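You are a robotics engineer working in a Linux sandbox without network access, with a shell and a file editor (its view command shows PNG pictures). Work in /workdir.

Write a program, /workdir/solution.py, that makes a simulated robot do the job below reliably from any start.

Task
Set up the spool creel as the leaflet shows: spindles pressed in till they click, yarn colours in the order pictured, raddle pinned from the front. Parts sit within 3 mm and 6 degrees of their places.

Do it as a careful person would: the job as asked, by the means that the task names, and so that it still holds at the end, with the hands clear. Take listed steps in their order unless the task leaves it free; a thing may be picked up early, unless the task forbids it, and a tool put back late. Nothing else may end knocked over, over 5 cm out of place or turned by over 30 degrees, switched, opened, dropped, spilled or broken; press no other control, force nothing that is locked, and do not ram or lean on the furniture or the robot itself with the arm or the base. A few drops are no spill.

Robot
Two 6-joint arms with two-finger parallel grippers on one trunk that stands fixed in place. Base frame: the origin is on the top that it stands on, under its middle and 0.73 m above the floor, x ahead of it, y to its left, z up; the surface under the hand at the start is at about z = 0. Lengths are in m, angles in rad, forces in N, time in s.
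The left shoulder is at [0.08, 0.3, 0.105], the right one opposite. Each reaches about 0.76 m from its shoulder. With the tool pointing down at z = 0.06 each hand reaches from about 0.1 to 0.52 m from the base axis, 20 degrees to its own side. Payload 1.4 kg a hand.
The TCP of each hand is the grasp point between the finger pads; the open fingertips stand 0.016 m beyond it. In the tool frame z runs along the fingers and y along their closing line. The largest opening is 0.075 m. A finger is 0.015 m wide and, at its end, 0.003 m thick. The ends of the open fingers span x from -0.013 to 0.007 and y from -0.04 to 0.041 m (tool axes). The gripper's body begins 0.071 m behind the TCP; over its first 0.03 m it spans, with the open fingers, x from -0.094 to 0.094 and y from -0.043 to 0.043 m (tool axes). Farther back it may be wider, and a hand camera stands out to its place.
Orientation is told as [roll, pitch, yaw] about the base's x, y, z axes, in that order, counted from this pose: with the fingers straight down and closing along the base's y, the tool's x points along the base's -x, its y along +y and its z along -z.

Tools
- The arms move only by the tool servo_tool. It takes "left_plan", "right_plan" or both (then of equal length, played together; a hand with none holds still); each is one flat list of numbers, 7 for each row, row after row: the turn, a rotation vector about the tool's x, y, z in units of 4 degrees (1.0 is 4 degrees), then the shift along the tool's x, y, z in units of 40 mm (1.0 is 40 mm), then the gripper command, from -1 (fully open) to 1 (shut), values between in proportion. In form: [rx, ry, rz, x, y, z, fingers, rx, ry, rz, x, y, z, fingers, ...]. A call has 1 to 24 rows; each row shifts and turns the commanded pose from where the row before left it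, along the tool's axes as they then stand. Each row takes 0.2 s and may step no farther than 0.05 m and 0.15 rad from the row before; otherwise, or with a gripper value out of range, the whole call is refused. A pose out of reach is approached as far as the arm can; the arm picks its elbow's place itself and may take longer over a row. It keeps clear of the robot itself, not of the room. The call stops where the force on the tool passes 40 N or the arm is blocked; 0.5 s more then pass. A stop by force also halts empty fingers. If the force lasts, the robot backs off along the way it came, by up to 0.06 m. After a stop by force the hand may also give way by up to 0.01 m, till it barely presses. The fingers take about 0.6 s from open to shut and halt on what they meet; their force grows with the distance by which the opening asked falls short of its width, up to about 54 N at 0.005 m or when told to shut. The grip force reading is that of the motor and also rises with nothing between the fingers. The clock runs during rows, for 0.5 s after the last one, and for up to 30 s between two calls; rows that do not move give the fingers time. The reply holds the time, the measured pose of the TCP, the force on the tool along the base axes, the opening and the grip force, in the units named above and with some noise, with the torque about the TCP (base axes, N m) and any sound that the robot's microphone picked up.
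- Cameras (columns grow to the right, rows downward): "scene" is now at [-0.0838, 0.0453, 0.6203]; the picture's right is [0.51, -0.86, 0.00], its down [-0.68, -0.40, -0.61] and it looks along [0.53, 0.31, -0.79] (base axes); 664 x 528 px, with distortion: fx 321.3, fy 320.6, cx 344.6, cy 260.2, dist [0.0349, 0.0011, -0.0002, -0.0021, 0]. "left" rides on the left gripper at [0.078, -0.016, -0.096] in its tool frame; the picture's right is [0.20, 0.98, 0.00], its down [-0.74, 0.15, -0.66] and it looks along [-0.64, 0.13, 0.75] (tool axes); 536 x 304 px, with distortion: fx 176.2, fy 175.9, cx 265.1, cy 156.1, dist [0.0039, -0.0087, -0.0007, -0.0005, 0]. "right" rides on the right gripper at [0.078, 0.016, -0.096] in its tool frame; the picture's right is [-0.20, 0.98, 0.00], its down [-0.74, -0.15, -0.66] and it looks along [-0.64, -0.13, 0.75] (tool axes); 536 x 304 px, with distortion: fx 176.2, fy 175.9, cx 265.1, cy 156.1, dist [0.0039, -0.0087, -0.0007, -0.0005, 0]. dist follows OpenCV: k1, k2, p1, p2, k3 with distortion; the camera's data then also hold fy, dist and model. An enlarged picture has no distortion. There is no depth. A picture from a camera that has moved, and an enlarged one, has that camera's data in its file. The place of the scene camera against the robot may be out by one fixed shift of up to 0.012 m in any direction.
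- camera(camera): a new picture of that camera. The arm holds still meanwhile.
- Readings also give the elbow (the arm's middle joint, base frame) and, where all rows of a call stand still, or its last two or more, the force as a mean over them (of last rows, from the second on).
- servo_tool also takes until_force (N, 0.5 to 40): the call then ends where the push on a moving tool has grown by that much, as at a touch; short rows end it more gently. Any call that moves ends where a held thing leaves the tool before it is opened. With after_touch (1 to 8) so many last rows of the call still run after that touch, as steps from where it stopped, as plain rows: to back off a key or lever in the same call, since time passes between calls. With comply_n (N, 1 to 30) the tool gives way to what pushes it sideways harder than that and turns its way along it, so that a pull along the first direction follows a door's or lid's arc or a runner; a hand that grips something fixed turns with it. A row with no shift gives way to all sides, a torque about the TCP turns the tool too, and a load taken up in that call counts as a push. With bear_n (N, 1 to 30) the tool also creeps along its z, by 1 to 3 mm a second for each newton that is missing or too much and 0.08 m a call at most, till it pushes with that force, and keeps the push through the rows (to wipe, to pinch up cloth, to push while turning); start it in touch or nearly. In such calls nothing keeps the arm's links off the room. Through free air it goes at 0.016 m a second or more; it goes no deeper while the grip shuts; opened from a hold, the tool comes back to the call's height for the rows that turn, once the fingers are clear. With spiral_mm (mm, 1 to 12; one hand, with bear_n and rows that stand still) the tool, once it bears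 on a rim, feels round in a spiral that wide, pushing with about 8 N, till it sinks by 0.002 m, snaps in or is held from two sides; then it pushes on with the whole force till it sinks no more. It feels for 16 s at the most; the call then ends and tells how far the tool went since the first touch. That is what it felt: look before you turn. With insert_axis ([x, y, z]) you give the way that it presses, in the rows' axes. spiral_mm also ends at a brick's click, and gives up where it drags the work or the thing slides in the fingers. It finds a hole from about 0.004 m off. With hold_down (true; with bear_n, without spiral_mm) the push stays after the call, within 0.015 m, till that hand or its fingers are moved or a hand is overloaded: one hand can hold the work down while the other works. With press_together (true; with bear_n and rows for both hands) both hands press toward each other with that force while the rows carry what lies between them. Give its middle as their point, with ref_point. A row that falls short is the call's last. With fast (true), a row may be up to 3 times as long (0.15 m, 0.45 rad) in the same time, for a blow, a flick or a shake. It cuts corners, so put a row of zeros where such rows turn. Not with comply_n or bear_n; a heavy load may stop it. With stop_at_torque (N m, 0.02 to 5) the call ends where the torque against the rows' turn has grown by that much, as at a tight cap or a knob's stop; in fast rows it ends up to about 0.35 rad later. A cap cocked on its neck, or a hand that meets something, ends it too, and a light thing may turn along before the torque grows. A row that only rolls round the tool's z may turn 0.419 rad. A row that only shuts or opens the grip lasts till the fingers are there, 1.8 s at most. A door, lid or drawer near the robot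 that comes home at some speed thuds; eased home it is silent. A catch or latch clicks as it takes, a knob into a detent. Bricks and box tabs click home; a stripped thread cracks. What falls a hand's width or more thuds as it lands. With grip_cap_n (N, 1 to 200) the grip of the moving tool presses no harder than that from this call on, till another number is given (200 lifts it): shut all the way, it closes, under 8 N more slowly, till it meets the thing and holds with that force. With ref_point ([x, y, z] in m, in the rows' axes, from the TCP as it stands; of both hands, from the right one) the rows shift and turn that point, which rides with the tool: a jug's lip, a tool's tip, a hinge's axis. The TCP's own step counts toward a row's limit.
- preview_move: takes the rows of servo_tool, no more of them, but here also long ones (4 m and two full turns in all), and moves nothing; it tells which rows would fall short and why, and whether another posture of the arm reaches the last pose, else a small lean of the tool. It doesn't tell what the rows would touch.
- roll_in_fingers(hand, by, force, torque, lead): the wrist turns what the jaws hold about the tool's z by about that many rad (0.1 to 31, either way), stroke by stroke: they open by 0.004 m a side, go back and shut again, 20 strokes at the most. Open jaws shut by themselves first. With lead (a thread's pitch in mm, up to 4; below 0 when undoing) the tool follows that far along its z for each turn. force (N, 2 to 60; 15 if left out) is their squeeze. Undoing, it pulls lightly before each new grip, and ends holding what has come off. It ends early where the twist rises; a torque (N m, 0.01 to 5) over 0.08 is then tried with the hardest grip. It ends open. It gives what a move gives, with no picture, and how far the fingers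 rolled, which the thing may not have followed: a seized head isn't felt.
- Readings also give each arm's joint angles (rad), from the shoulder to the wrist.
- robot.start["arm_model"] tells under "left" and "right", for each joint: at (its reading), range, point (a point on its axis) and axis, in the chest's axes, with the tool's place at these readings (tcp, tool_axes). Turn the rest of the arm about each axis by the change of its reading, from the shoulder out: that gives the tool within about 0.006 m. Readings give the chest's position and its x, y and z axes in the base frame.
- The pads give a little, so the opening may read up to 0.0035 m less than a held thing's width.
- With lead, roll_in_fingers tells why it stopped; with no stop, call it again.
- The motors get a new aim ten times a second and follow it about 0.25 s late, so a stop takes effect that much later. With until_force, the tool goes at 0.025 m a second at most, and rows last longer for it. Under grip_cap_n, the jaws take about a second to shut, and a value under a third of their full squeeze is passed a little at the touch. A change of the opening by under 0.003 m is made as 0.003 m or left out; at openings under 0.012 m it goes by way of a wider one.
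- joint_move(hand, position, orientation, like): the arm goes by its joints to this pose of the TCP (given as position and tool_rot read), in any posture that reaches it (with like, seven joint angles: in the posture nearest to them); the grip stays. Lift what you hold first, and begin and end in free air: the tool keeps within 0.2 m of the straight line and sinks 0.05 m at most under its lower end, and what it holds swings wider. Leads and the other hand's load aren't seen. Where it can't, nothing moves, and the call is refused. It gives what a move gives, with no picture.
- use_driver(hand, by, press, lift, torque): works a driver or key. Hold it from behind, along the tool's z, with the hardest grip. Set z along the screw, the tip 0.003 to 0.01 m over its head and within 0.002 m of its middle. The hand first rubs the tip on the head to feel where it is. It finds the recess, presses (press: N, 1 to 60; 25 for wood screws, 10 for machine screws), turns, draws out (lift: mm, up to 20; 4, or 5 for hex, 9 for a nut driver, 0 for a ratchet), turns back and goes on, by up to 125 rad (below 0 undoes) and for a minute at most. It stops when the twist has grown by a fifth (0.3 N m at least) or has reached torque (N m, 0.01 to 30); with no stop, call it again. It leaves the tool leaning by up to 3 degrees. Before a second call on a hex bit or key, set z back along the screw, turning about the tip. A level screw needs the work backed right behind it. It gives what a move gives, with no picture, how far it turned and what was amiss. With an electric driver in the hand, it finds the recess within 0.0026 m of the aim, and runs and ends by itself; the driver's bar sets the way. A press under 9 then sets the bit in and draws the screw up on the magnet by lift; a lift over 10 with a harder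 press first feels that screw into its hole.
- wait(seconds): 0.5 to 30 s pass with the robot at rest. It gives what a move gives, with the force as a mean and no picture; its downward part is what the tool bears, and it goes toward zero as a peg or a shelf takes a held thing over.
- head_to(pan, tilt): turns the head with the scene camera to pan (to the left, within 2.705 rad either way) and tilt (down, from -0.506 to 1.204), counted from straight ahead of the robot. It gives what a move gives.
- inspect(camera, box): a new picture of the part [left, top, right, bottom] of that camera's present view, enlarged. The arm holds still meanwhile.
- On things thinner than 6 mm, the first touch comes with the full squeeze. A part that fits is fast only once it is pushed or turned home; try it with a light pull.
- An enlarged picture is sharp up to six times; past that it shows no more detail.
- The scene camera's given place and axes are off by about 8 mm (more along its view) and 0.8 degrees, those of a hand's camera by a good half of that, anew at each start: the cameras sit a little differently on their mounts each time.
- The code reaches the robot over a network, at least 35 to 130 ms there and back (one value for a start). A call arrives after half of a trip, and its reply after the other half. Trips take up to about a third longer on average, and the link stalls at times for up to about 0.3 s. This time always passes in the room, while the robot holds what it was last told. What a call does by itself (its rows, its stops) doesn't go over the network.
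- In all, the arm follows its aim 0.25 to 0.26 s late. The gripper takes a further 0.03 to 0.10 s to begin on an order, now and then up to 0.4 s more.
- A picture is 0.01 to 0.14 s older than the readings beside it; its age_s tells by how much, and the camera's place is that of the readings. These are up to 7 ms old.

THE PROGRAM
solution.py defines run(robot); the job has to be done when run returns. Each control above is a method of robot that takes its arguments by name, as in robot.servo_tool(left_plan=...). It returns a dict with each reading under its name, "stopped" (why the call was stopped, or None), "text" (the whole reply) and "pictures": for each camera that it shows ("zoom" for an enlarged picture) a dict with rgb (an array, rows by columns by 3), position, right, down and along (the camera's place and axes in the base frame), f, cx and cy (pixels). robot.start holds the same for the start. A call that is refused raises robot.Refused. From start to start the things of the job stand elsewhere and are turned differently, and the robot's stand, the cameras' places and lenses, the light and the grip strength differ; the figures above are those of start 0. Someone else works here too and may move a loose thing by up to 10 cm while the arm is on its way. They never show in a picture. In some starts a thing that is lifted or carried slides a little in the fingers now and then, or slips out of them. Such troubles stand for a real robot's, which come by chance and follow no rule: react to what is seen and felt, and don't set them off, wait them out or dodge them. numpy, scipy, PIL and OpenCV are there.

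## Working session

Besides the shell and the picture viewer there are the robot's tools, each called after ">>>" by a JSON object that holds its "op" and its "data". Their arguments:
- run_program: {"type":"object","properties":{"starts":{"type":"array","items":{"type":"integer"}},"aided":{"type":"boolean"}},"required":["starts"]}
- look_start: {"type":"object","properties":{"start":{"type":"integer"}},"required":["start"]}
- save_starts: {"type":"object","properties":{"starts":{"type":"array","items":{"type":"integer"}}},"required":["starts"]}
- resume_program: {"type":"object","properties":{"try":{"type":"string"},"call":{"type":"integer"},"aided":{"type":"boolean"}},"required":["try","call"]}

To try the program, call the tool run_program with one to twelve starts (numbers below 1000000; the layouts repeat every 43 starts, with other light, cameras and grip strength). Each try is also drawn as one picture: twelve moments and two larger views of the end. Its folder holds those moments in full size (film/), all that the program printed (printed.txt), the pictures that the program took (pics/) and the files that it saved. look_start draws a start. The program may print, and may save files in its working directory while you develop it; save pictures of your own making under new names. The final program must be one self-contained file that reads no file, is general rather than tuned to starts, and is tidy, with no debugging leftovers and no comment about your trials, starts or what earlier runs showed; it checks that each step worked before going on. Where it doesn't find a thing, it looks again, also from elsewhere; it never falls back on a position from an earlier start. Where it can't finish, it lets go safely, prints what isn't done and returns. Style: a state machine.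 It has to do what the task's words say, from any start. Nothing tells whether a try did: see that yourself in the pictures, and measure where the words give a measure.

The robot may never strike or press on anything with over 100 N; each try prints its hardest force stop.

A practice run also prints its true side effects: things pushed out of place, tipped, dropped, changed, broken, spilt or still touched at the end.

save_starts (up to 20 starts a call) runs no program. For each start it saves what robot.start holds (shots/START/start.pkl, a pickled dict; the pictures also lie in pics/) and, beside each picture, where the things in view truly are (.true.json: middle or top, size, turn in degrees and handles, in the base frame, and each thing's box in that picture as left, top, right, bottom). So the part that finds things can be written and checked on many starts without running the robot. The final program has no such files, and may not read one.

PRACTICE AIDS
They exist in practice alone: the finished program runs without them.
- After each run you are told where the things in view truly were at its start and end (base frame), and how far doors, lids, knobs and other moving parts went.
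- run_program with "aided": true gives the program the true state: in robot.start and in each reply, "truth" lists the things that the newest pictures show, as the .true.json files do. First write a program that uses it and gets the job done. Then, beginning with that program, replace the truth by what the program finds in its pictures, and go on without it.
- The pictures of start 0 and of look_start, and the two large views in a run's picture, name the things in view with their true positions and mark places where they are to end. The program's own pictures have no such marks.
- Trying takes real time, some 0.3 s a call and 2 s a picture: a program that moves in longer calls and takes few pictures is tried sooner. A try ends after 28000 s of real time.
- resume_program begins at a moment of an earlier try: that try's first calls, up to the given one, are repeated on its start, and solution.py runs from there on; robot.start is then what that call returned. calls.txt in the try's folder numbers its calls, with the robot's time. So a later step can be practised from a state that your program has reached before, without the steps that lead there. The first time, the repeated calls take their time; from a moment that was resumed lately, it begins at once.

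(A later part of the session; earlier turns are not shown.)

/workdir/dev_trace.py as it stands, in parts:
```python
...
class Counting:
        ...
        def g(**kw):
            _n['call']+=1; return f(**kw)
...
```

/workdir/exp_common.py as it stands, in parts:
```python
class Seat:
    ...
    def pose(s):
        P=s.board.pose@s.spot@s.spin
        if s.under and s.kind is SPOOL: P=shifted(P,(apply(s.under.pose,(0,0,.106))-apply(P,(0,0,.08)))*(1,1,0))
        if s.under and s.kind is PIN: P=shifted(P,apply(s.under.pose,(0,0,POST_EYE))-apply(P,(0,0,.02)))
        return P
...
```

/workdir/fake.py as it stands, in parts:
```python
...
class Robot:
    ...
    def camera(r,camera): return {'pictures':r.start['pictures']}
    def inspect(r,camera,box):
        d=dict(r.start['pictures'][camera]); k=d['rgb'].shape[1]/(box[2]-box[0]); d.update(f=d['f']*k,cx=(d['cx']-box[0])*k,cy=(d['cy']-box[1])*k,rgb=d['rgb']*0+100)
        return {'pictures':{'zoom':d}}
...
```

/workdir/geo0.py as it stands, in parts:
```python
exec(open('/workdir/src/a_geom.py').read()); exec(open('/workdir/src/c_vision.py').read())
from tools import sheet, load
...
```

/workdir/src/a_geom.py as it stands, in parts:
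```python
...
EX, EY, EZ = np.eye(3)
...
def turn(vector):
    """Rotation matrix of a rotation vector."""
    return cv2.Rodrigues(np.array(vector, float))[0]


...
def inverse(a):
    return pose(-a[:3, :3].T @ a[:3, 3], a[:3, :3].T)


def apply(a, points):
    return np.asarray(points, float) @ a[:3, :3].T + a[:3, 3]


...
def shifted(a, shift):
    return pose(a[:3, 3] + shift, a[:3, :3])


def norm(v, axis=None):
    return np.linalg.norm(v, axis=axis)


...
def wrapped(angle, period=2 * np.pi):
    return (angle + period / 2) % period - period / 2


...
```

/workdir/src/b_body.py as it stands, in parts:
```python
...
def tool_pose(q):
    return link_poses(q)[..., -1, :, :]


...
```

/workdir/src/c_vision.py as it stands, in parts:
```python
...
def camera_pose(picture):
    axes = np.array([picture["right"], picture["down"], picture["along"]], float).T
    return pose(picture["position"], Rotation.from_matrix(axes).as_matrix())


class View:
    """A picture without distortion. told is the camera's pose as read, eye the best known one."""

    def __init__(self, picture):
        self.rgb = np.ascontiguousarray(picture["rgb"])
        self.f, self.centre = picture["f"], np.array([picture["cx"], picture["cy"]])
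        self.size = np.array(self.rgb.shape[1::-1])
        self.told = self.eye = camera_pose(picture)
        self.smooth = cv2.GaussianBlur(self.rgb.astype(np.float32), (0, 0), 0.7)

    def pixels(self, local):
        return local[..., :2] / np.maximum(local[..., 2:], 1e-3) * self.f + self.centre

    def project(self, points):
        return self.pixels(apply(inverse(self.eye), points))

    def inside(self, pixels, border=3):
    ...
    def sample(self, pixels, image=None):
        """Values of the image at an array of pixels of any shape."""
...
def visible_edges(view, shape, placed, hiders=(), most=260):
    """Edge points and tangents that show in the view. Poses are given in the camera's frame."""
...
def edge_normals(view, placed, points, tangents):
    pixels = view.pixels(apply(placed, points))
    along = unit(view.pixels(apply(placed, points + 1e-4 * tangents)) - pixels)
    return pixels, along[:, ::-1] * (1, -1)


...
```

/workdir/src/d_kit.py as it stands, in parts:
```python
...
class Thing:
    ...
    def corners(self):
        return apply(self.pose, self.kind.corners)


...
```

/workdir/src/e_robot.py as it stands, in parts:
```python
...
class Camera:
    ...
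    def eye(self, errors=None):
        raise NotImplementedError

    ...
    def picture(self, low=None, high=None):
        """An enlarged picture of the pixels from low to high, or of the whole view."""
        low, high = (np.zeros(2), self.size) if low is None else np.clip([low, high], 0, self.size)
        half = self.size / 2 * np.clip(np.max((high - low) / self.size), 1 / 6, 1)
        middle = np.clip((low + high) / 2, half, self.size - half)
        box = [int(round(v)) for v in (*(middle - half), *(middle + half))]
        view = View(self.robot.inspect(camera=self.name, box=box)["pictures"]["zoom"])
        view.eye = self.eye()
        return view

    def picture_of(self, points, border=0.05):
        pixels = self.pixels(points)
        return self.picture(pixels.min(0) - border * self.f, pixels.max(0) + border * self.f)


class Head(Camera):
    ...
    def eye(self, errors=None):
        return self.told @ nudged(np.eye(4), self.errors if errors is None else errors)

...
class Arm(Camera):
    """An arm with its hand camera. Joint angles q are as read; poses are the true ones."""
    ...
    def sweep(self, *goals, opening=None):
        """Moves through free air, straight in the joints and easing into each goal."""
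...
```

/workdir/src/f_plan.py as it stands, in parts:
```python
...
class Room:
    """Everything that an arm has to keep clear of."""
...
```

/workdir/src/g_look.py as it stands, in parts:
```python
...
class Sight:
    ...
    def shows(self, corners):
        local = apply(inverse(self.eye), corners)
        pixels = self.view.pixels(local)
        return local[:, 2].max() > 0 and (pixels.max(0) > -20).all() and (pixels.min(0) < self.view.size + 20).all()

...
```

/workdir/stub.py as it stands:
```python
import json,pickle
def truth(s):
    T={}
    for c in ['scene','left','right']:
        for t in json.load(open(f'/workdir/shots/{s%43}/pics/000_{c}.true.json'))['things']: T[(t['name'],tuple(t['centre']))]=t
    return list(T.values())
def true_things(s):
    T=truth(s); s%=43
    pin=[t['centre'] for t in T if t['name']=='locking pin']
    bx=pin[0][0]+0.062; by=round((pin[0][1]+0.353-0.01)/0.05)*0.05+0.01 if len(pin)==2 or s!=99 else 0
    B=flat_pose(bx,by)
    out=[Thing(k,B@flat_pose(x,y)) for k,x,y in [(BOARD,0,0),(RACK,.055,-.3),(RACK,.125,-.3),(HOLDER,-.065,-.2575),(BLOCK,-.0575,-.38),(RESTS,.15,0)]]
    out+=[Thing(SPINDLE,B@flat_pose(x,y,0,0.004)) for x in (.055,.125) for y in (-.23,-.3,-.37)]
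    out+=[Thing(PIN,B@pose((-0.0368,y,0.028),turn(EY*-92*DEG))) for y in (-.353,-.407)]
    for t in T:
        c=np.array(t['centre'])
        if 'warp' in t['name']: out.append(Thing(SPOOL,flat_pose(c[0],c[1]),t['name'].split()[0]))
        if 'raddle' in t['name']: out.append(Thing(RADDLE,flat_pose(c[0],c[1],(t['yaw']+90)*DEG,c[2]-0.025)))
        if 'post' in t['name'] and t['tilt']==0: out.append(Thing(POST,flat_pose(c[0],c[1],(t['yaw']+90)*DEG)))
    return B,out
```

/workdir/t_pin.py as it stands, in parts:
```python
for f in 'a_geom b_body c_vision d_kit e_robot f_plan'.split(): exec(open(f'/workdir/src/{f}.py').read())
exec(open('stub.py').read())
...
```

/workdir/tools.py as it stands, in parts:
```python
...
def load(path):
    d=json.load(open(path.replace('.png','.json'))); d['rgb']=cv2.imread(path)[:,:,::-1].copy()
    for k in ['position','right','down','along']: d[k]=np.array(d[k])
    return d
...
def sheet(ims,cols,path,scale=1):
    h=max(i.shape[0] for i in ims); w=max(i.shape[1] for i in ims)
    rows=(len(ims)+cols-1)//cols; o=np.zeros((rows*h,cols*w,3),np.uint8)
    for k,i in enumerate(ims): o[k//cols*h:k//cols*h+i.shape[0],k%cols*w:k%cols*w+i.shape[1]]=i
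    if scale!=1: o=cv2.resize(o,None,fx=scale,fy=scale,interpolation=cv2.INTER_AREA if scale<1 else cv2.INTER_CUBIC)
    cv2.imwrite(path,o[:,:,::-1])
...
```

```bash
cd /workdir; python3 - <<'E'
import pickle,numpy as np
from tools import *
L=pickle.load(open('runs/010_start0/log.pkl','rb'))
def d(x,k=0):
    if isinstance(x,dict): return '{'+','.join(list(x)[:7])+'}'
    if isinstance(x,(list,tuple)): return '['+' '.join(d(y,k+1) for y in x[:8])+']%d'%len(x)
    return str(x)[:30]
for l in L: print(d(l)[:900])
E
ls runs/010_start0 runs/010_start0/pics; cat dev1.py
```

```text
{stopped,text,t,left_position,left_tool_rot,left_contact_force,left_wrist_torque}
0.305
0.36
[[scene {stopped,text,t,left_position,left_tool_rot,left_contact_force,left_wrist_torque} {position,right,down,along,f,cx,cy}]3 [scene None {position,right,down,along,f,cx,cy}]3 [scene None {position,right,down,along,f,cx,cy}]3 [scene None {position,right,down,along,f,cx,cy}]3 [scene None {position,right,down,along,f,cx,cy}]3 [scene None {position,right,down,along,f,cx,cy}]3 [scene None {position,right,down,along,f,cx,cy}]3 [scene None {position,right,down,along,f,cx,cy}]3]19
runs/010_start0:
calls.txt
film
film.png
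log.pkl
out.txt
pics
printed.txt
solution.py

runs/010_start0/pics:
000_left.json
000_left.png
000_right.json
000_right.png
000_scene.json
000_scene.png
008_scene.json
008_scene.png
009_zoom.json
009_zoom.png
010_zoom.json
010_zoom.png
011_zoom.json
011_zoom.png
012_zoom.json
012_zoom.png
013_zoom.json
013_zoom.png
014_zoom.json
014_zoom.png
015_zoom.json
015_zoom.png
016_zoom.json
016_zoom.png
017_zoom.json
017_zoom.png
018_zoom.json
018_zoom.png
019_zoom.json
019_zoom.png
020_zoom.json
020_zoom.png
021_zoom.json
021_zoom.png
022_zoom.json
022_zoom.png
023_zoom.json
023_zoom.png
028_scene.json
028_scene.png
029_zoom.json
029_zoom.png
030_zoom.json
030_zoom.png
def jgo(h,q,hold=0):
    q0,_=h.arm.ik(h.cp,h.cR,h.q)
    poses=[h.arm.fk(q0+(q-q0)*t) for t in np.linspace(0,1,61)]
    d=sum(np.linalg.norm(a[0]-b[0]) for a,b in zip(poses,poses[1:])); an=sum(Rot.from_matrix(a[1].T@b[1]).magnitude() for a,b in zip(poses,poses[1:]))
    n=int(max(2,np.ceil(d/0.035),np.ceil(an/0.11)))
    poses=[h.arm.fk(q0+(q-q0)*t) for t in np.linspace(0,1,n+1)[1:]]
    while poses:
        part,poses=poses[:22],poses[22:]
        p,R=h.p,h.R; rows=[]
        for pp,RR in part:
            rows+=list(Rot.from_matrix(R.T@RR).as_rotvec()/np.radians(4))+list(R.T@(pp-p)/0.04)+[h.g]; p,R=pp,RR
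        r=h.robot.servo_tool(**{h.side+'_plan':[float(x) for x in rows]}); h.upd(r); h.cp,h.cR=h.p,h.R
        if r['stopped']: print('stopped',r['stopped'])
def box_for(h,pts,pad=8):
    c=h.robot.start['pictures'][h.side]; p0=np.array(h.robot.start[h.side+'_position']); Rs=rot_of(h.robot.start[h.side+'_tool_rot'])
    Rc=h.R@Rs.T@np.array([c['right'],c['down'],c['along']]).T; pc=h.p+h.R@Rs.T@(c['position']-p0)
    X=(np.array(pts)-pc)@Rc; u=X[:,0]/X[:,2]*c['f']+c['cx']; v=X[:,1]/X[:,2]*c['f']+c['cy']
    H_,W_=c['rgb'].shape[:2]
    return [int(max(0,u.min()-pad)),int(max(0,v.min()-pad)),int(min(W_,u.max()+pad)),int(min(H_,v.max()+pad))]
```

```bash
cd /workdir; cat runs/010_start0/calls.txt | cut -c1-110 | head -40; python3 - <<'E'
import cv2,glob
from tools import *
ims=[cv2.imread(glob.glob(f'runs/010_start{s}/pics/0*_scene.png')[0].rsplit('/',1)[0]+'/'+sorted(g.split('/')[-1] for g in glob.glob(f'runs/010_start{s}/pics/0*_scene.png'))[1])[:,:,::-1] for s in (0,2,5,9,36,39)]
sheet(ims,3,'view/a.png',0.9)
E
```

```text
1 1.4 s servo_tool
2 5.2 s servo_tool
3 6.6 s servo_tool
4 10.4 s servo_tool
5 11.5 s head_to
6 11.5 s camera
7 11.6 s inspect
8 11.7 s inspect
9 11.7 s inspect
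10 11.8 s inspect
11 11.8 s inspect
12 11.9 s inspect
13 12.0 s inspect
14 12.0 s inspect
15 12.1 s inspect
16 12.1 s inspect
17 12.2 s inspect
18 12.2 s inspect
19 12.3 s inspect
20 12.3 s inspect
21 12.4 s inspect
22 17.4 s servo_tool
23 18.3 s servo_tool
24 19.3 s wait
25 19.4 s camera
26 19.4 s inspect
27 19.5 s inspect
```

View /workdir/view/a.png

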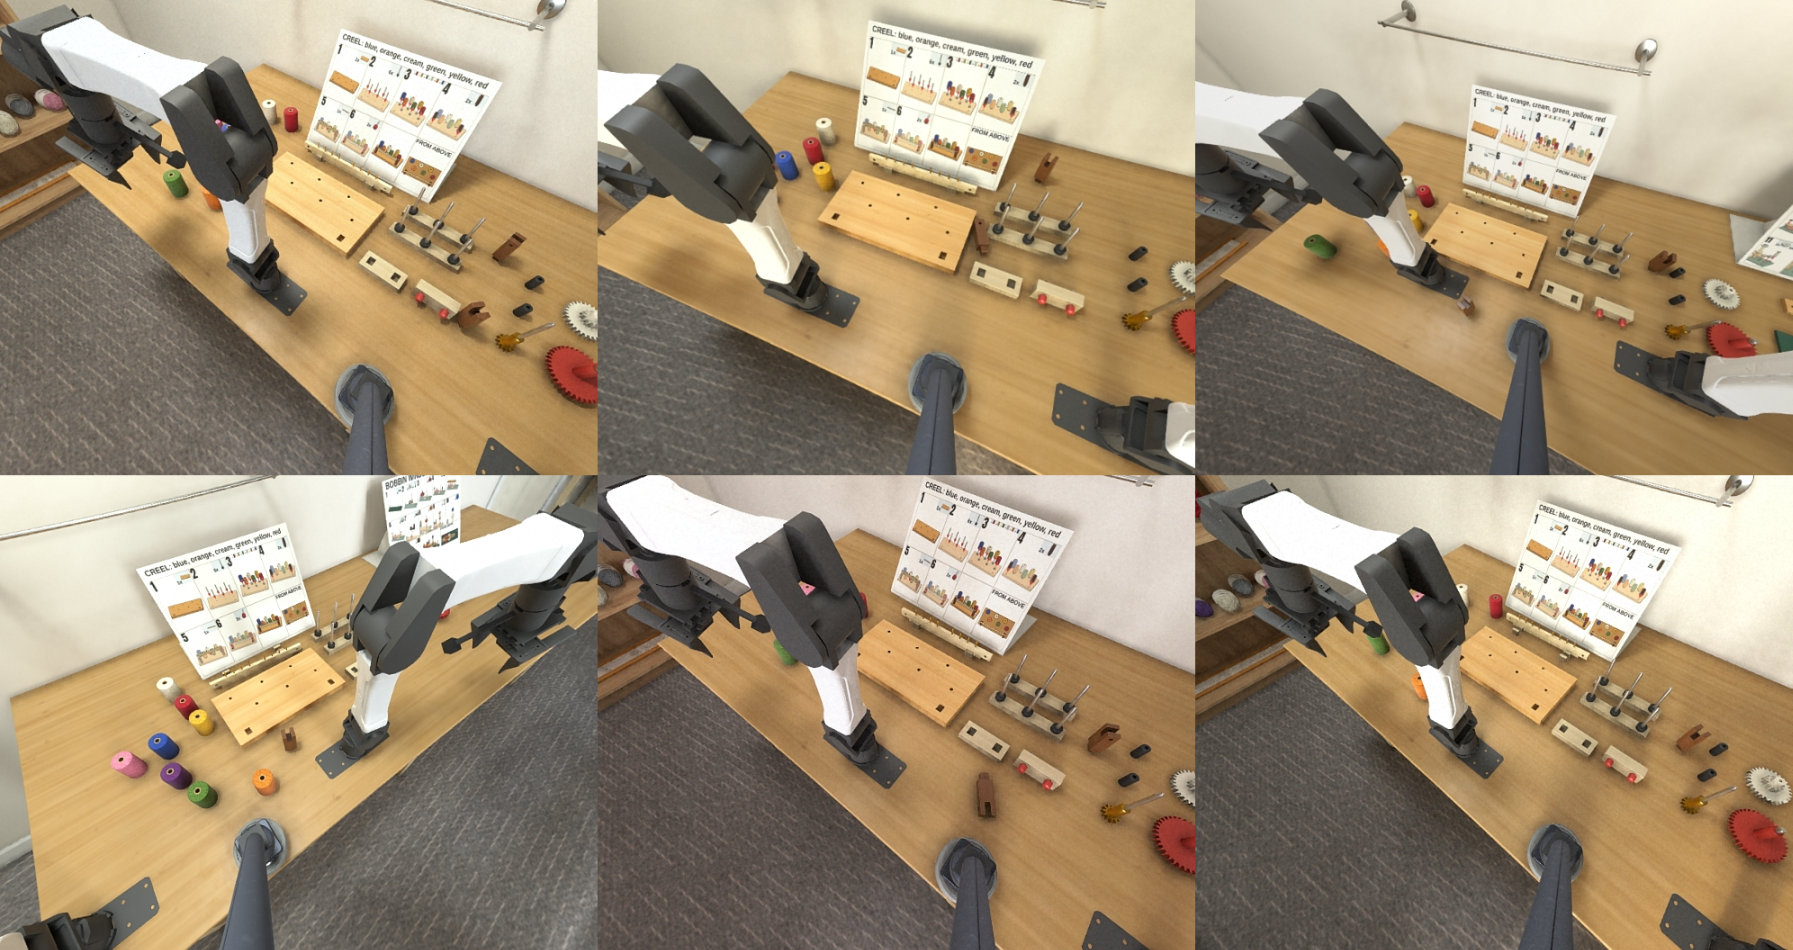

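```bash
cd /workdir; python3 - <<'E'
import cv2,glob,json
from tools import *
for s in (0,):
    for f in sorted(glob.glob(f'runs/010_start{s}/pics/0*_zoom.json')):
        d=json.load(open(f)); print(f[-13:],round(d['f']),round(d['cx']),round(d['cy']),np.round(d['position'],3))
ims=[cv2.imread(f)[:,:,::-1] for f in sorted(glob.glob('runs/010_start0/pics/0*_zoom.png'))]
sheet(ims,6,'view/a.png',0.45)
E
cat shots/0/pics/000_scene.true.json | head -c 900
```

```text
009_zoom.json 958 312 402 [-0.097  0.052  0.613]
010_zoom.json 877 -61 230 [-0.097  0.052  0.613]
011_zoom.json 816 128 64 [-0.097  0.052  0.613]
012_zoom.json 959 -168 404 [-0.097  0.052  0.613]
013_zoom.json 969 517 628 [-0.097  0.052  0.613]
014_zoom.json 963 694 503 [-0.097  0.052  0.613]
015_zoom.json 822 -140 -89 [-0.097  0.052  0.613]
016_zoom.json 968 113 593 [-0.097  0.052  0.613]
017_zoom.json 1911 -492 292 [-0.097  0.052  0.613]
018_zoom.json 1910 -192 67 [-0.097  0.052  0.613]
019_zoom.json 1915 -516 -147 [-0.097  0.052  0.613]
020_zoom.json 1926 240 836 [-0.097  0.052  0.613]
021_zoom.json 1915 -98 650 [-0.097  0.052  0.613]
022_zoom.json 1922 -973 185 [-0.097  0.052  0.613]
023_zoom.json 1918 -738 -258 [-0.097  0.052  0.613]
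029_zoom.json 969 517 628 [-0.097  0.052  0.613]
030_zoom.json 963 694 503 [-0.097  0.052  0.613]
{"time_s": 0.0, "things": [{"name": "blue warp spool", "centre": [0.327, 0.695, 0.034], "size": [0.044, 0.044, 0.068], "yaw": -92.0, "tilt": 0, "foot_top_z": [0.0, 0.068], "box": [201, 181, 225, 210]}, {"name": "orange warp spool", "centre": [0.136, 0.556, 0.034], "size": [0.044, 0.044, 0.068], "yaw": -98.0, "tilt": 0, "foot_top_z": [0.0, 0.068], "box": [182, 248, 212, 280]}, {"name": "cream warp spool", "centre": [0.49, 0.687, 0.034], "size": [0.044, 0.044, 0.068], "yaw": -93.0, "tilt": 0, "foot_top_z": [0.0, 0.068], "box": [245, 153, 251, 170]}, {"name": "green warp spool", "centre": [0.102, 0.663, 0.034], "size": [0.044, 0.044, 0.068], "yaw": 119.0, "tilt": 0, "foot_top_z": [0.0, 0.068], "box": [134, 240, 168, 272]}, {"name": "yellow warp spool", "centre": [0.268, 0.574, 0.034], "size": [0.044, 0.044, 0.068], "yaw": -91.0, "tilt": 0, "foot_top_z": [0.0, 0.068], "box": [219, 211, 244, 
```

View /workdir/view/a.png

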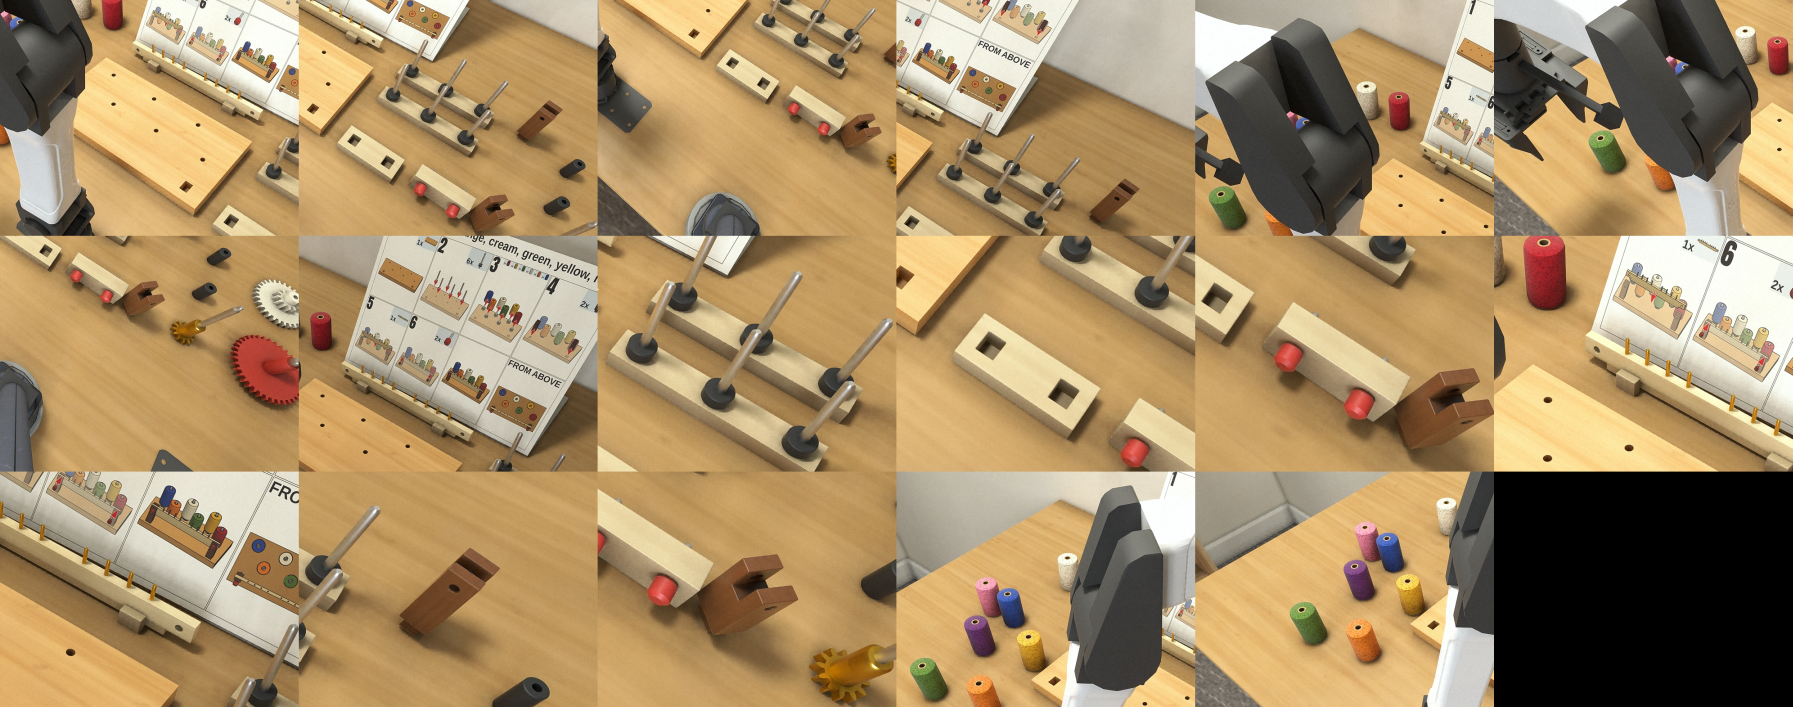

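```bash
cd /workdir; python3 - <<'E'
import re
p='src/e_robot.py'; s=open(p).read()
s=s.replace('''    def picture_of(self, points, border=0.05):
''','''    def mosaic(self, count):
        """The whole view, put together from count by count enlarged pictures."""
        rgb = np.zeros((*self.size[::-1] * count, 3), np.uint8)
        f, centre = self.f * count * 0.97, self.centre * count
        for corner in itertools.product(range(count), repeat=2):
            tile = self.picture(np.array(corner) * self.size / count - 5, (np.array(corner) + 1) * self.size / count + 5)
            scale = f / tile.f
            cv2.warpAffine(tile.rgb, np.c_[np.eye(2) * scale, centre - tile.centre * scale], rgb.shape[1::-1], rgb,
                           cv2.INTER_LINEAR, cv2.BORDER_TRANSPARENT)
        return View(rgb, f, centre, self.eye())

    def picture_of(self, points, border=0.05):
''')
s=s.replace('''        view = View(self.robot.inspect(camera=self.name, box=box)["pictures"]["zoom"])
        view.eye = self.eye()
        return view
''','''        picture = self.robot.inspect(camera=self.name, box=box)["pictures"]["zoom"]
        return View(picture["rgb"], picture["f"], (picture["cx"], picture["cy"]), self.eye())
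''')
open(p,'w').write(s)
p='src/c_vision.py'; s=open(p).read()
s=s.replace('''    """A picture without distortion. told is the camera's pose as read, eye the best known one."""

    def __init__(self, picture):
        self.rgb = np.ascontiguousarray(picture["rgb"])
        self.f, self.centre = picture["f"], np.array([picture["cx"], picture["cy"]])
        self.size = np.array(self.rgb.shape[1::-1])
        self.told = self.eye = camera_pose(picture)
''','''    """A picture without distortion, and eye, the pose of its camera."""

    def __init__(self, rgb, f, centre, eye):
        self.rgb, self.f, self.centre, self.eye = np.ascontiguousarray(rgb), f, np.array(centre), eye
        self.size = np.array(self.rgb.shape[1::-1])
''')
open(p,'w').write(s)
for f in 'a_geom b_body'.split(): exec(open(f'/workdir/src/{f}.py').read())
for q in [(0,-0.1,0.03,1.2,0,0),(0,-0.25,0.05,1.3,0,0),(0,0.2,0,1.1,0,0),(0,0.3,-0.35,1.4,0,0),(0,0.4,-0.45,1.45,0,0)]: print(q,tool_pose(np.array(q))[:3,3].round(3))
E
cat > exp11.py <<'E'
def run(robot):
    robot=Counting(robot)
    arms=[Arm(robot,'left'),Arm(robot,'right')]; head=Head(robot)
    for a in arms: a.sweep(np.array([0,-0.1,0.03,1.2,0,0]),np.array([a.sign*2.3,-0.1,0.03,1.2,0,0]),np.array([a.sign*2.3,0.4,-0.45,1.45,0,0]))
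    v=head.mosaic(3)
    pickle.dump((v.rgb,v.f,v.centre,v.eye,[a.q for a in arms]),open('mosaic.pkl','wb'))
E
./build.sh exp11.py && python3 fake.py 0
```

```text
(0, -0.1, 0.03, 1.2, 0, 0) [0.296 0.    0.209]
(0, -0.25, 0.05, 1.3, 0, 0) [0.253 0.    0.234]
(0, 0.2, 0, 1.1, 0, 0) [0.346 0.    0.131]
(0, 0.3, -0.35, 1.4, 0, 0) [0.349 0.    0.186]
(0, 0.4, -0.45, 1.45, 0, 0) [0.362 0.    0.176]
```

>>> {"op": "run_program", "data": {"starts": [2,5,7,9,15,32,36]}}

```text
start 2: the program ran to its end; ended at 22 s after 17 calls; force stops 0; side effects: none; picture: runs/039_start2/film.png
truly, at the start (base frame, m): blue warp spool middle [0.332, 0.536, 0.034], turned -97.0 degrees; orange warp spool middle [0.123, 0.431, 0.034], turned -171.0 degrees; cream warp spool middle [0.486, 0.511, 0.034], turned -75.0 degrees; green warp spool middle [0.22, 0.622, 0.034], turned -14.0 degrees; yellow warp spool middle [0.337, 0.427, 0.034], turned -102.0 degrees; red warp spool middle [0.405, 0.5, 0.034], turned -107.0 degrees; forked post middle [0.575, -0.084, 0.043], turned 162.0 degrees; forked post middle [0.331, 0.01, 0.015], turned -65.0 degrees; raddle middle [0.458, 0.21, 0.027], turned -90.0 degrees; locking pin middle [0.246, -0.143, 0.028], turned -90.0 degrees; locking pin middle [0.246, -0.197, 0.028], turned -90.0 degrees; spool spindle middle [0.363, -0.02, 0.057], turned -90.0 degrees; spool spindle middle [0.363, -0.09, 0.057], turned -90.0 degrees; spool spindle middle [0.363, -0.16, 0.057], turned -90.0 degrees; spool spindle middle [0.433, -0.02, 0.057], turned -90.0 degrees; spool spindle middle [0.433, -0.09, 0.057], turned -90.0 degrees
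truly, at the end (base frame, m): blue warp spool middle [0.332, 0.536, 0.034], turned -97.0 degrees; orange warp spool middle [0.123, 0.431, 0.034], turned -171.0 degrees; cream warp spool middle [0.486, 0.511, 0.034], turned -75.0 degrees; green warp spool middle [0.22, 0.622, 0.034], turned -14.0 degrees; yellow warp spool middle [0.337, 0.427, 0.034], turned -102.0 degrees; red warp spool middle [0.405, 0.5, 0.034], turned -107.0 degrees; forked post middle [0.575, -0.084, 0.043], turned 162.0 degrees; forked post middle [0.331, 0.01, 0.015], turned -65.0 degrees; raddle middle [0.458, 0.21, 0.027], turned -90.0 degrees; locking pin middle [0.246, -0.143, 0.028], turned -90.0 degrees; locking pin middle [0.246, -0.197, 0.028], turned -90.0 degrees; spool spindle middle [0.363, -0.02, 0.057], turned -90.0 degrees; spool spindle middle [0.363, -0.09, 0.057], turned -90.0 degrees; spool spindle middle [0.363, -0.16, 0.057], turned -90.0 degrees; spool spindle middle [0.433, -0.02, 0.057], turned -90.0 degrees; spool spindle middle [0.433, -0.09, 0.057], turned -90.0 degrees

start 5: the program ran to its end; ended at 22 s after 17 calls; force stops 0; side effects: none; picture: runs/039_start5/film.png
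truly, at the start (base frame, m): blue warp spool middle [0.198, 0.519, 0.034], turned -95.0 degrees; orange warp spool middle [0.079, 0.44, 0.034], turned -78.0 degrees; cream warp spool middle [0.294, 0.532, 0.034], turned -88.0 degrees; green warp spool middle [0.008, 0.616, 0.034], turned -113.0 degrees; yellow warp spool middle [0.18, 0.434, 0.034], turned -75.0 degrees; red warp spool middle [0.28, 0.457, 0.034], turned -138.0 degrees; forked post middle [0.013, 0.162, 0.043], turned -107.0 degrees; forked post middle [0.32, -0.264, 0.043], turned 0.0 degrees; raddle middle [0.358, 0.21, 0.027], turned -90.0 degrees; locking pin middle [0.146, -0.143, 0.028], turned -90.0 degrees; locking pin middle [0.146, -0.197, 0.028], turned -90.0 degrees; spool spindle middle [0.263, -0.02, 0.057], turned -90.0 degrees; spool spindle middle [0.263, -0.09, 0.057], turned -90.0 degrees; spool spindle middle [0.263, -0.16, 0.057], turned -90.0 degrees; spool spindle middle [0.333, -0.02, 0.057], turned -90.0 degrees; spool spindle middle [0.333, -0.09, 0.057], turned -90.0 degrees
truly, at the end (base frame, m): blue warp spool middle [0.198, 0.519, 0.034], turned -95.0 degrees; cream warp spool middle [0.294, 0.532, 0.034], turned -88.0 degrees; green warp spool middle [0.008, 0.616, 0.034], turned -113.0 degrees; yellow warp spool middle [0.18, 0.434, 0.034], turned -75.0 degrees; red warp spool middle [0.28, 0.457, 0.034], turned -138.0 degrees; forked post middle [0.013, 0.162, 0.043], turned -107.0 degrees; forked post middle [0.32, -0.264, 0.043], turned 0.0 degrees; raddle middle [0.358, 0.21, 0.027], turned -90.0 degrees; locking pin middle [0.146, -0.143, 0.028], turned -90.0 degrees; locking pin middle [0.146, -0.197, 0.028], turned -90.0 degrees; spool spindle middle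 [0.263, -0.02, 0.057], turned -90.0 degrees; spool spindle middle [0.263, -0.09, 0.057], turned -90.0 degrees; spool spindle middle [0.263, -0.16, 0.057], turned -90.0 degrees; spool spindle middle [0.333, -0.02, 0.057], turned -90.0 degrees; spool spindle middle [0.333, -0.09, 0.057], turned -90.0 degrees; spool spindle middle [0.333, -0.16, 0.057], turned -90.0 degrees

start 7: the program ran to its end; ended at 22 s after 17 calls; force stops 0; side effects: none; picture: runs/039_start7/film.png
truly, at the start (base frame, m): blue warp spool middle [0.344, 0.68, 0.034], turned -91.0 degrees; orange warp spool middle [0.182, 0.586, 0.034], turned -25.0 degrees; cream warp spool middle [0.423, 0.704, 0.034], turned -125.0 degrees; green warp spool middle [0.185, 0.785, 0.034], turned -74.0 degrees; yellow warp spool middle [0.308, 0.578, 0.034], turned -180.0 degrees; red warp spool middle [0.371, 0.602, 0.034], turned -86.0 degrees; forked post middle [0.148, -0.029, 0.043], turned 52.0 degrees; raddle middle [0.458, 0.36, 0.027], turned -90.0 degrees; locking pin middle [0.246, 0.007, 0.028], turned -90.0 degrees; locking pin middle [0.246, -0.047, 0.028], turned -90.0 degrees; spool spindle middle [0.363, 0.13, 0.057], turned -90.0 degrees; spool spindle middle [0.363, 0.06, 0.057], turned -90.0 degrees; spool spindle middle [0.363, -0.01, 0.057], turned -90.0 degrees; spool spindle middle [0.433, 0.13, 0.057], turned -90.0 degrees; spool spindle middle [0.433, 0.06, 0.057], turned -90.0 degrees; spool spindle middle [0.433, -0.01, 0.057], turned -90.0 degrees
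truly, at the end (base frame, m): blue warp spool middle [0.344, 0.68, 0.034], turned -91.0 degrees; orange warp spool middle [0.182, 0.586, 0.034], turned -25.0 degrees; cream warp spool middle [0.423, 0.704, 0.034], turned -125.0 degrees; green warp spool middle [0.185, 0.785, 0.034], turned -74.0 degrees; yellow warp spool middle [0.308, 0.578, 0.034], turned -180.0 degrees; red warp spool middle [0.371, 0.602, 0.034], turned -86.0 degrees; forked post middle [0.148, -0.029, 0.043], turned 52.0 degrees; forked post middle [0.166, 0.361, 0.043], turned -54.0 degrees; raddle middle [0.458, 0.36, 0.027], turned -90.0 degrees; locking pin middle [0.246, 0.007, 0.028], turned -90.0 degrees; locking pin middle [0.246, -0.047, 0.028], turned -90.0 degrees; spool spindle middle [0.363, 0.13, 0.057], turned -90.0 degrees; spool spindle middle [0.363, 0.06, 0.057], turned -90.0 degrees; spool spindle middle [0.363, -0.01, 0.057], turned -90.0 degrees; spool spindle middle [0.433, 0.13, 0.057], turned -90.0 degrees; spool spindle middle [0.433, 0.06, 0.057], turned -90.0 degrees

start 9: the program ran to its end; ended at 25 s after 17 calls; force stops 0; side effects: none; picture: runs/039_start9/film.png
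truly, at the start (base frame, m): blue warp spool middle [0.322, 0.078, 0.034], turned -79.0 degrees; orange warp spool middle [0.103, -0.07, 0.034], turned -110.0 degrees; cream warp spool middle [0.48, 0.005, 0.034], turned -64.0 degrees; green warp spool middle [0.159, 0.05, 0.034], turned -88.0 degrees; yellow warp spool middle [0.329, -0.022, 0.034], turned -85.0 degrees; red warp spool middle [0.396, -0.01, 0.034], turned -91.0 degrees; forked post middle [0.152, -0.169, 0.043], turned -20.0 degrees; forked post middle [0.148, -0.426, 0.043], turned 131.0 degrees; raddle middle [0.431, -0.24, 0.025], turned -94.0 degrees; locking pin middle [0.246, -0.593, 0.028], turned -90.0 degrees; locking pin middle [0.246, -0.647, 0.028], turned -90.0 degrees; spool spindle middle [0.363, -0.47, 0.057], turned -90.0 degrees; spool spindle middle [0.363, -0.54, 0.057], turned -90.0 degrees; spool spindle middle [0.363, -0.61, 0.057], turned -90.0 degrees; spool spindle middle [0.433, -0.47, 0.057], turned -90.0 degrees; spool spindle middle [0.433, -0.54, 0.057], turned -90.0 degrees
truly, at the end (base frame, m): blue warp spool middle [0.322, 0.078, 0.034], turned -79.0 degrees; orange warp spool middle [0.103, -0.07, 0.034], turned -110.0 degrees; cream warp spool middle [0.48, 0.005, 0.034], turned -64.0 degrees; green warp spool middle [0.159, 0.05, 0.034], turned -88.0 degrees; yellow warp spool middle [0.329, -0.022, 0.034], turned -85.0 degrees; red warp spool middle [0.396, -0.01, 0.034], turned -91.0 degrees; forked post middle [0.152, -0.169, 0.043], turned -20.0 degrees; forked post middle [0.148, -0.426, 0.043], turned 131.0 degrees; raddle middle [0.431, -0.24, 0.025], turned -94.0 degrees; locking pin middle [0.246, -0.593, 0.028], turned -90.0 degrees; locking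 pin middle [0.246, -0.647, 0.028], turned -90.0 degrees; spool spindle middle [0.363, -0.47, 0.057], turned -90.0 degrees; spool spindle middle [0.363, -0.54, 0.057], turned -90.0 degrees; spool spindle middle [0.363, -0.61, 0.057], turned -90.0 degrees; spool spindle middle [0.433, -0.47, 0.057], turned -90.0 degrees; spool spindle middle [0.433, -0.54, 0.057], turned -90.0 degrees

start 15: the program ran to its end; ended at 22 s after 17 calls; force stops 0; side effects: none; picture: runs/039_start15/film.png
truly, at the start (base frame, m): blue warp spool middle [0.328, 0.436, 0.034], turned -33.0 degrees; cream warp spool middle [0.51, 0.432, 0.034], turned -72.0 degrees; green warp spool middle [0.233, 0.513, 0.034], turned -112.0 degrees; yellow warp spool middle [0.236, 0.355, 0.034], turned -110.0 degrees; red warp spool middle [0.409, 0.357, 0.034], turned -75.0 degrees; forked post middle [0.318, -0.083, 0.012], turned 116.0 degrees; forked post middle [0.32, -0.298, 0.043], turned -88.0 degrees; raddle middle [0.458, 0.11, 0.027], turned -90.0 degrees; locking pin middle [0.246, -0.243, 0.028], turned -90.0 degrees; locking pin middle [0.246, -0.297, 0.028], turned -90.0 degrees; spool spindle middle [0.363, -0.12, 0.057], turned -90.0 degrees; spool spindle middle [0.363, -0.19, 0.057], turned -90.0 degrees; spool spindle middle [0.363, -0.26, 0.057], turned -90.0 degrees; spool spindle middle [0.433, -0.12, 0.057], turned -90.0 degrees; spool spindle middle [0.433, -0.19, 0.057], turned -90.0 degrees; spool spindle middle [0.433, -0.26, 0.057], turned -90.0 degrees
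truly, at the end (base frame, m): blue warp spool middle [0.328, 0.436, 0.034], turned -33.0 degrees; orange warp spool middle [0.159, 0.353, 0.034], turned -91.0 degrees; cream warp spool middle [0.51, 0.432, 0.034], turned -72.0 degrees; green warp spool middle [0.233, 0.513, 0.034], turned -112.0 degrees; yellow warp spool middle [0.236, 0.355, 0.034], turned -110.0 degrees; red warp spool middle [0.409, 0.357, 0.034], turned -75.0 degrees; forked post middle [0.318, -0.083, 0.012], turned 116.0 degrees; forked post middle [0.32, -0.298, 0.043], turned -88.0 degrees; raddle middle [0.458, 0.11, 0.027], turned -90.0 degrees; locking pin middle [0.246, -0.243, 0.028], turned -90.0 degrees; locking pin middle [0.246, -0.297, 0.028], turned -90.0 degrees; spool spindle middle [0.363, -0.12, 0.057], turned -90.0 degrees; spool spindle middle [0.363, -0.19, 0.057], turned -90.0 degrees; spool spindle middle [0.363, -0.26, 0.057], turned -90.0 degrees; spool spindle middle [0.433, -0.12, 0.057], turned -90.0 degrees; spool spindle middle [0.433, -0.19, 0.057], turned -90.0 degrees

start 32: the program ran to its end; ended at 22 s after 17 calls; force stops 0; side effects: none; picture: runs/039_start32/film.png
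truly, at the start (base frame, m): blue warp spool middle [0.345, 0.683, 0.034], turned -72.0 degrees; orange warp spool middle [0.128, 0.559, 0.034], turned -71.0 degrees; cream warp spool middle [0.431, 0.696, 0.034], turned -104.0 degrees; green warp spool middle [0.157, 0.803, 0.034], turned -36.0 degrees; yellow warp spool middle [0.245, 0.619, 0.034], turned -85.0 degrees; red warp spool middle [0.383, 0.608, 0.034], turned -106.0 degrees; forked post middle [0.303, 0.005, 0.043], turned -178.0 degrees; raddle middle [0.42, 0.398, 0.025], turned -91.0 degrees; locking pin middle [0.246, 0.007, 0.028], turned -90.0 degrees; locking pin middle [0.246, -0.047, 0.028], turned -90.0 degrees; spool spindle middle [0.363, 0.13, 0.057], turned -90.0 degrees; spool spindle middle [0.363, 0.06, 0.057], turned -90.0 degrees; spool spindle middle [0.363, -0.01, 0.057], turned -90.0 degrees; spool spindle middle [0.433, 0.13, 0.057], turned -90.0 degrees; spool spindle middle [0.433, 0.06, 0.057], turned -90.0 degrees; spool spindle middle [0.433, -0.01, 0.057], turned -90.0 degrees
truly, at the end (base frame, m): blue warp spool middle [0.345, 0.683, 0.034], turned -72.0 degrees; orange warp spool middle [0.128, 0.559, 0.034], turned -71.0 degrees; cream warp spool middle [0.431, 0.696, 0.034], turned -104.0 degrees; green warp spool middle [0.157, 0.803, 0.034], turned -36.0 degrees; yellow warp spool middle [0.245, 0.619, 0.034], turned -85.0 degrees; red warp spool middle [0.383, 0.608, 0.034], turned -106.0 degrees; forked post middle [0.303, 0.005, 0.043], turned -178.0 degrees; forked post middle [0.188, 0.37, 0.043], turned 87.0 degrees; raddle middle [0.42, 0.398, 0.025], turned -91.0 degrees; locking pin middle [0.246, 0.007, 0.028], turned -90.0 degrees; locking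 pin middle [0.246, -0.047, 0.028], turned -90.0 degrees; spool spindle middle [0.363, 0.13, 0.057], turned -90.0 degrees; spool spindle middle [0.363, 0.06, 0.057], turned -90.0 degrees; spool spindle middle [0.363, -0.01, 0.057], turned -90.0 degrees; spool spindle middle [0.433, 0.13, 0.057], turned -90.0 degrees; spool spindle middle [0.433, 0.06, 0.057], turned -90.0 degrees

start 36: the program ran to its end; ended at 24 s after 17 calls; force stops 0; side effects: none; picture: runs/039_start36/film.png
truly, at the start (base frame, m): blue warp spool middle [0.305, 0.681, 0.034], turned -81.0 degrees; orange warp spool middle [0.138, 0.5, 0.034], turned 71.0 degrees; cream warp spool middle [0.398, 0.685, 0.034], turned -103.0 degrees; green warp spool middle [0.136, 0.639, 0.034], turned -75.0 degrees; yellow warp spool middle [0.275, 0.593, 0.034], turned 94.0 degrees; red warp spool middle [0.385, 0.613, 0.034], turned -101.0 degrees; forked post middle [0.38, -0.092, 0.043], turned -66.0 degrees; forked post middle [0.141, 0.039, 0.012], turned 37.0 degrees; raddle middle [0.458, 0.36, 0.027], turned -90.0 degrees; locking pin middle [0.246, 0.007, 0.028], turned -90.0 degrees; locking pin middle [0.246, -0.047, 0.028], turned -90.0 degrees; spool spindle middle [0.363, 0.13, 0.057], turned -90.0 degrees; spool spindle middle [0.363, 0.06, 0.057], turned -90.0 degrees; spool spindle middle [0.363, -0.01, 0.057], turned -90.0 degrees; spool spindle middle [0.433, 0.13, 0.057], turned -90.0 degrees; spool spindle middle [0.433, 0.06, 0.057], turned -90.0 degrees
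truly, at the end (base frame, m): blue warp spool middle [0.305, 0.681, 0.034], turned -81.0 degrees; orange warp spool middle [0.138, 0.5, 0.034], turned 71.0 degrees; cream warp spool middle [0.398, 0.685, 0.034], turned -103.0 degrees; green warp spool middle [0.136, 0.639, 0.034], turned -75.0 degrees; yellow warp spool middle [0.275, 0.593, 0.034], turned 94.0 degrees; red warp spool middle [0.385, 0.613, 0.034], turned -101.0 degrees; forked post middle [0.38, -0.092, 0.043], turned -66.0 degrees; forked post middle [0.141, 0.039, 0.012], turned 37.0 degrees; raddle middle [0.458, 0.36, 0.027], turned -90.0 degrees; locking pin middle [0.246, 0.007, 0.028], turned -90.0 degrees; locking pin middle [0.246, -0.047, 0.028], turned -90.0 degrees; spool spindle middle [0.363, 0.13, 0.057], turned -90.0 degrees; spool spindle middle [0.363, 0.06, 0.057], turned -90.0 degrees; spool spindle middle [0.363, -0.01, 0.057], turned -90.0 degrees; spool spindle middle [0.433, 0.13, 0.057], turned -90.0 degrees; spool spindle middle [0.433, 0.06, 0.057], turned -90.0 degrees
```

```bash
cd /workdir; cat > src/h_find.py <<'E'


# ----------------------------------------------------------------------------------------------
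# Finding things whose place is not known
# ----------------------------------------------------------------------------------------------

DIRECTIONS = 12


def edge_maps(rgb):
    """For each direction, how much more clearly than round about an edge runs near each pixel."""
    smooth = cv2.GaussianBlur(rgb.astype(np.float32), (0, 0), 0.6)
    across, down = (cv2.Sobel(smooth, -1, *order, scale=0.25) for order in ((1, 0), (0, 1)))
    xx, xy, yy = (across * across).sum(2), (across * down).sum(2), (down * down).sum(2)
    slope = np.sqrt((xx + yy + np.hypot(xx - yy, 2 * xy)) / 2) / (smooth.mean(2) + 50)
    clear, angle = np.clip((slope - 0.04) / 0.14, 0, 1), np.arctan2(2 * xy, xx - yy) / 2
    maps = [cv2.dilate(clear * np.exp(-8 * wrapped(angle - k * np.pi / DIRECTIONS, np.pi) ** 2), np.ones((3, 3)))
            for k in range(DIRECTIONS)]
    return np.pad([m - 0.6 * cv2.GaussianBlur(m, (0, 0), 6) for m in maps], ((0, 0), (1, 1), (1, 1)))


def table_grid(centre, radius, step):
    ticks = np.arange(-int(radius / step), int(radius / step) + 1) * step
    offsets = np.stack(np.meshgrid(ticks, ticks, [0.0]), -1).reshape(-1, 3)
    return offsets[norm(offsets, 1) <= radius] + (centre[0], centre[1], 0)


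def tint(colours, table):
    """Redness, blueness and lightness of colours, counted from the table's."""
    red, green, blue = np.moveaxis(np.log((colours + 4) / (table + 4)), -1, 0)
    return np.stack([red - green, blue - green, (red + green) / 2], -1)


def tint_miss(seen, wanted):
    return norm((seen - wanted) * (1, 0.8, 0.3), -1)


class Scan:
    """Searches a view for things that rest on a level."""

    def __init__(self, room, camera, view):
        self.room, self.camera, self.view = room, camera, view
        self.maps = {}

    def table_colour(self, near):
        points = table_grid(near, 0.25, 0.01)
        pixels = self.view.project(points[self.room.shows(self.view, points)])
        return np.median(self.view.sample(pixels), 0) if len(pixels) else self.view.rgb.mean((0, 1))

    def tint_of(self, thing):
        points = apply(thing.pose, thing.kind.core)
        shown = self.room.shows(self.view, points, [thing])
        colours = self.view.sample(self.view.project(points[shown] if shown.any() else points))
        return np.median(tint(colours, self.table_colour(thing.middle)), 0)

    def scores(self, kind, placed, offsets):
        """How well the edges of a kind meet those in the view, for a pose shifted by each of the offsets."""
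        view, back = self.view, inverse(self.view.eye)
        depth = apply(back @ placed, kind.middle)[2]
        points, tangents = visible_edges(None, kind.shape, back @ placed, most=70)
        if depth < 0.05 or len(points) < 12:
            return np.zeros(len(offsets))
        halvings = max(0, round(2 * np.log2(view.f * kind.grain / depth / 3)))
        scale = 0.5 ** (halvings / 2)
        if halvings not in self.maps:
            self.maps[halvings] = edge_maps(cv2.resize(view.rgb, None, fx=scale, fy=scale, interpolation=cv2.INTER_AREA))
        maps = self.maps[halvings]
        _, normals = edge_normals(view, back @ placed, points, tangents)
        directions = np.round(np.arctan2(normals[:, 1], normals[:, 0]) * DIRECTIONS / np.pi).astype(int) % DIRECTIONS
        x, y, z = (apply(back @ placed, points).T[:, None] + (offsets @ back[:3, :3].T).T[..., None]).astype(np.float32)
        z = view.f * scale / np.maximum(z, 0.02)
        columns, rows = (np.clip(v * z + (middle + 0.5) * scale + 1, 0, size - 1).astype(int)
                         for v, middle, size in zip((x, y), view.centre, maps.shape[:0:-1]))
        return maps[directions, rows, columns].mean(1)

    def guesses(self, kind, rests, spots, yaws=None):
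        """Poses at which a kind may rest at one of the spots, the likeliest first."""
        found = []
        cells = np.unique(np.round(spots / max(0.08, norm(kind.corners[-1] - kind.corners[0]))), axis=0, return_inverse=True)[1].ravel()
        for rest in rests:
            middle = apply(rest, kind.middle)
            upright = abs(rest[2, 2]) > 0.9
            period = 2 * np.pi / (len(kind.turns) if upright else 1)
            count = 1 if upright and kind.round else int(period * norm(apply(rest, kind.corners)[:, :2] - middle[:2], 1).max() / kind.grain / 1.2)
            for yaw, cell in itertools.product(np.arange(count) * period / count, range(cells.max(initial=-1) + 1)):
                if yaws is None or abs(wrapped(yaw, period)) < yaws:
                    here = spots[cells == cell]
                    placed = pose(here.mean(0), turn(EZ * yaw)) @ shifted(rest, -middle * (1, 1, 0))
                    scores = self.scores(kind, placed, here - here.mean(0))
                    found += [(scores[k], shifted(placed, here[k] - here.mean(0))) for k in np.argsort(-scores)[:6]]
        found.sort(key=lambda entry: -entry[0])
        chosen = []
        for score, placed in found[:3000]:
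            near = [other for other in chosen if norm(apply(placed, kind.middle) - apply(other, kind.middle)) < 0.02]
            if score > max(0.2, 0.5 * found[0][0]) and len(near) < 4 and not any(kind.alike(placed, other, 2 * kind.grain) for other in near):
                chosen.append(placed)
                trace_guess(kind, score, placed)  #DEV
                if len(chosen) == 24:
                    break
        return chosen
E
cat > t_find.py <<'E'
import sys,time,os
for f in 'a_geom b_body c_vision d_kit e_robot f_plan g_look h_find'.split(): exec(open(f'/workdir/src/{f}.py').read())
exec(open('stub.py').read())
np.set_printoptions(precision=2,suppress=True,linewidth=200)
def trace_sight(*a): pass
G=[]
def trace_guess(k,s,p): G.append((s,p))
class R: pass
def load(s):
    r=R(); r.start=pickle.load(open(f'shots/{s}/start.pkl','rb'))
    arms=[Arm(r,'left'),Arm(r,'right')]; room=Room(arms); head=Head(r)
    rgb,f,c,eye,qs=pickle.load(open(f'runs/039_start{s}/mosaic.pkl','rb'))
    for a,q in zip(arms,qs): a.q=q
    return room,head,View(rgb,f,c,eye)
E
python3 - <<'E'
import pickle
from tools import *
sheet([pickle.load(open(f'/workdir/runs/039_start{s}/mosaic.pkl','rb'))[0] for s in (7,15)],2,'view/a.png',0.48)
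E
```

```text
(no output)
```

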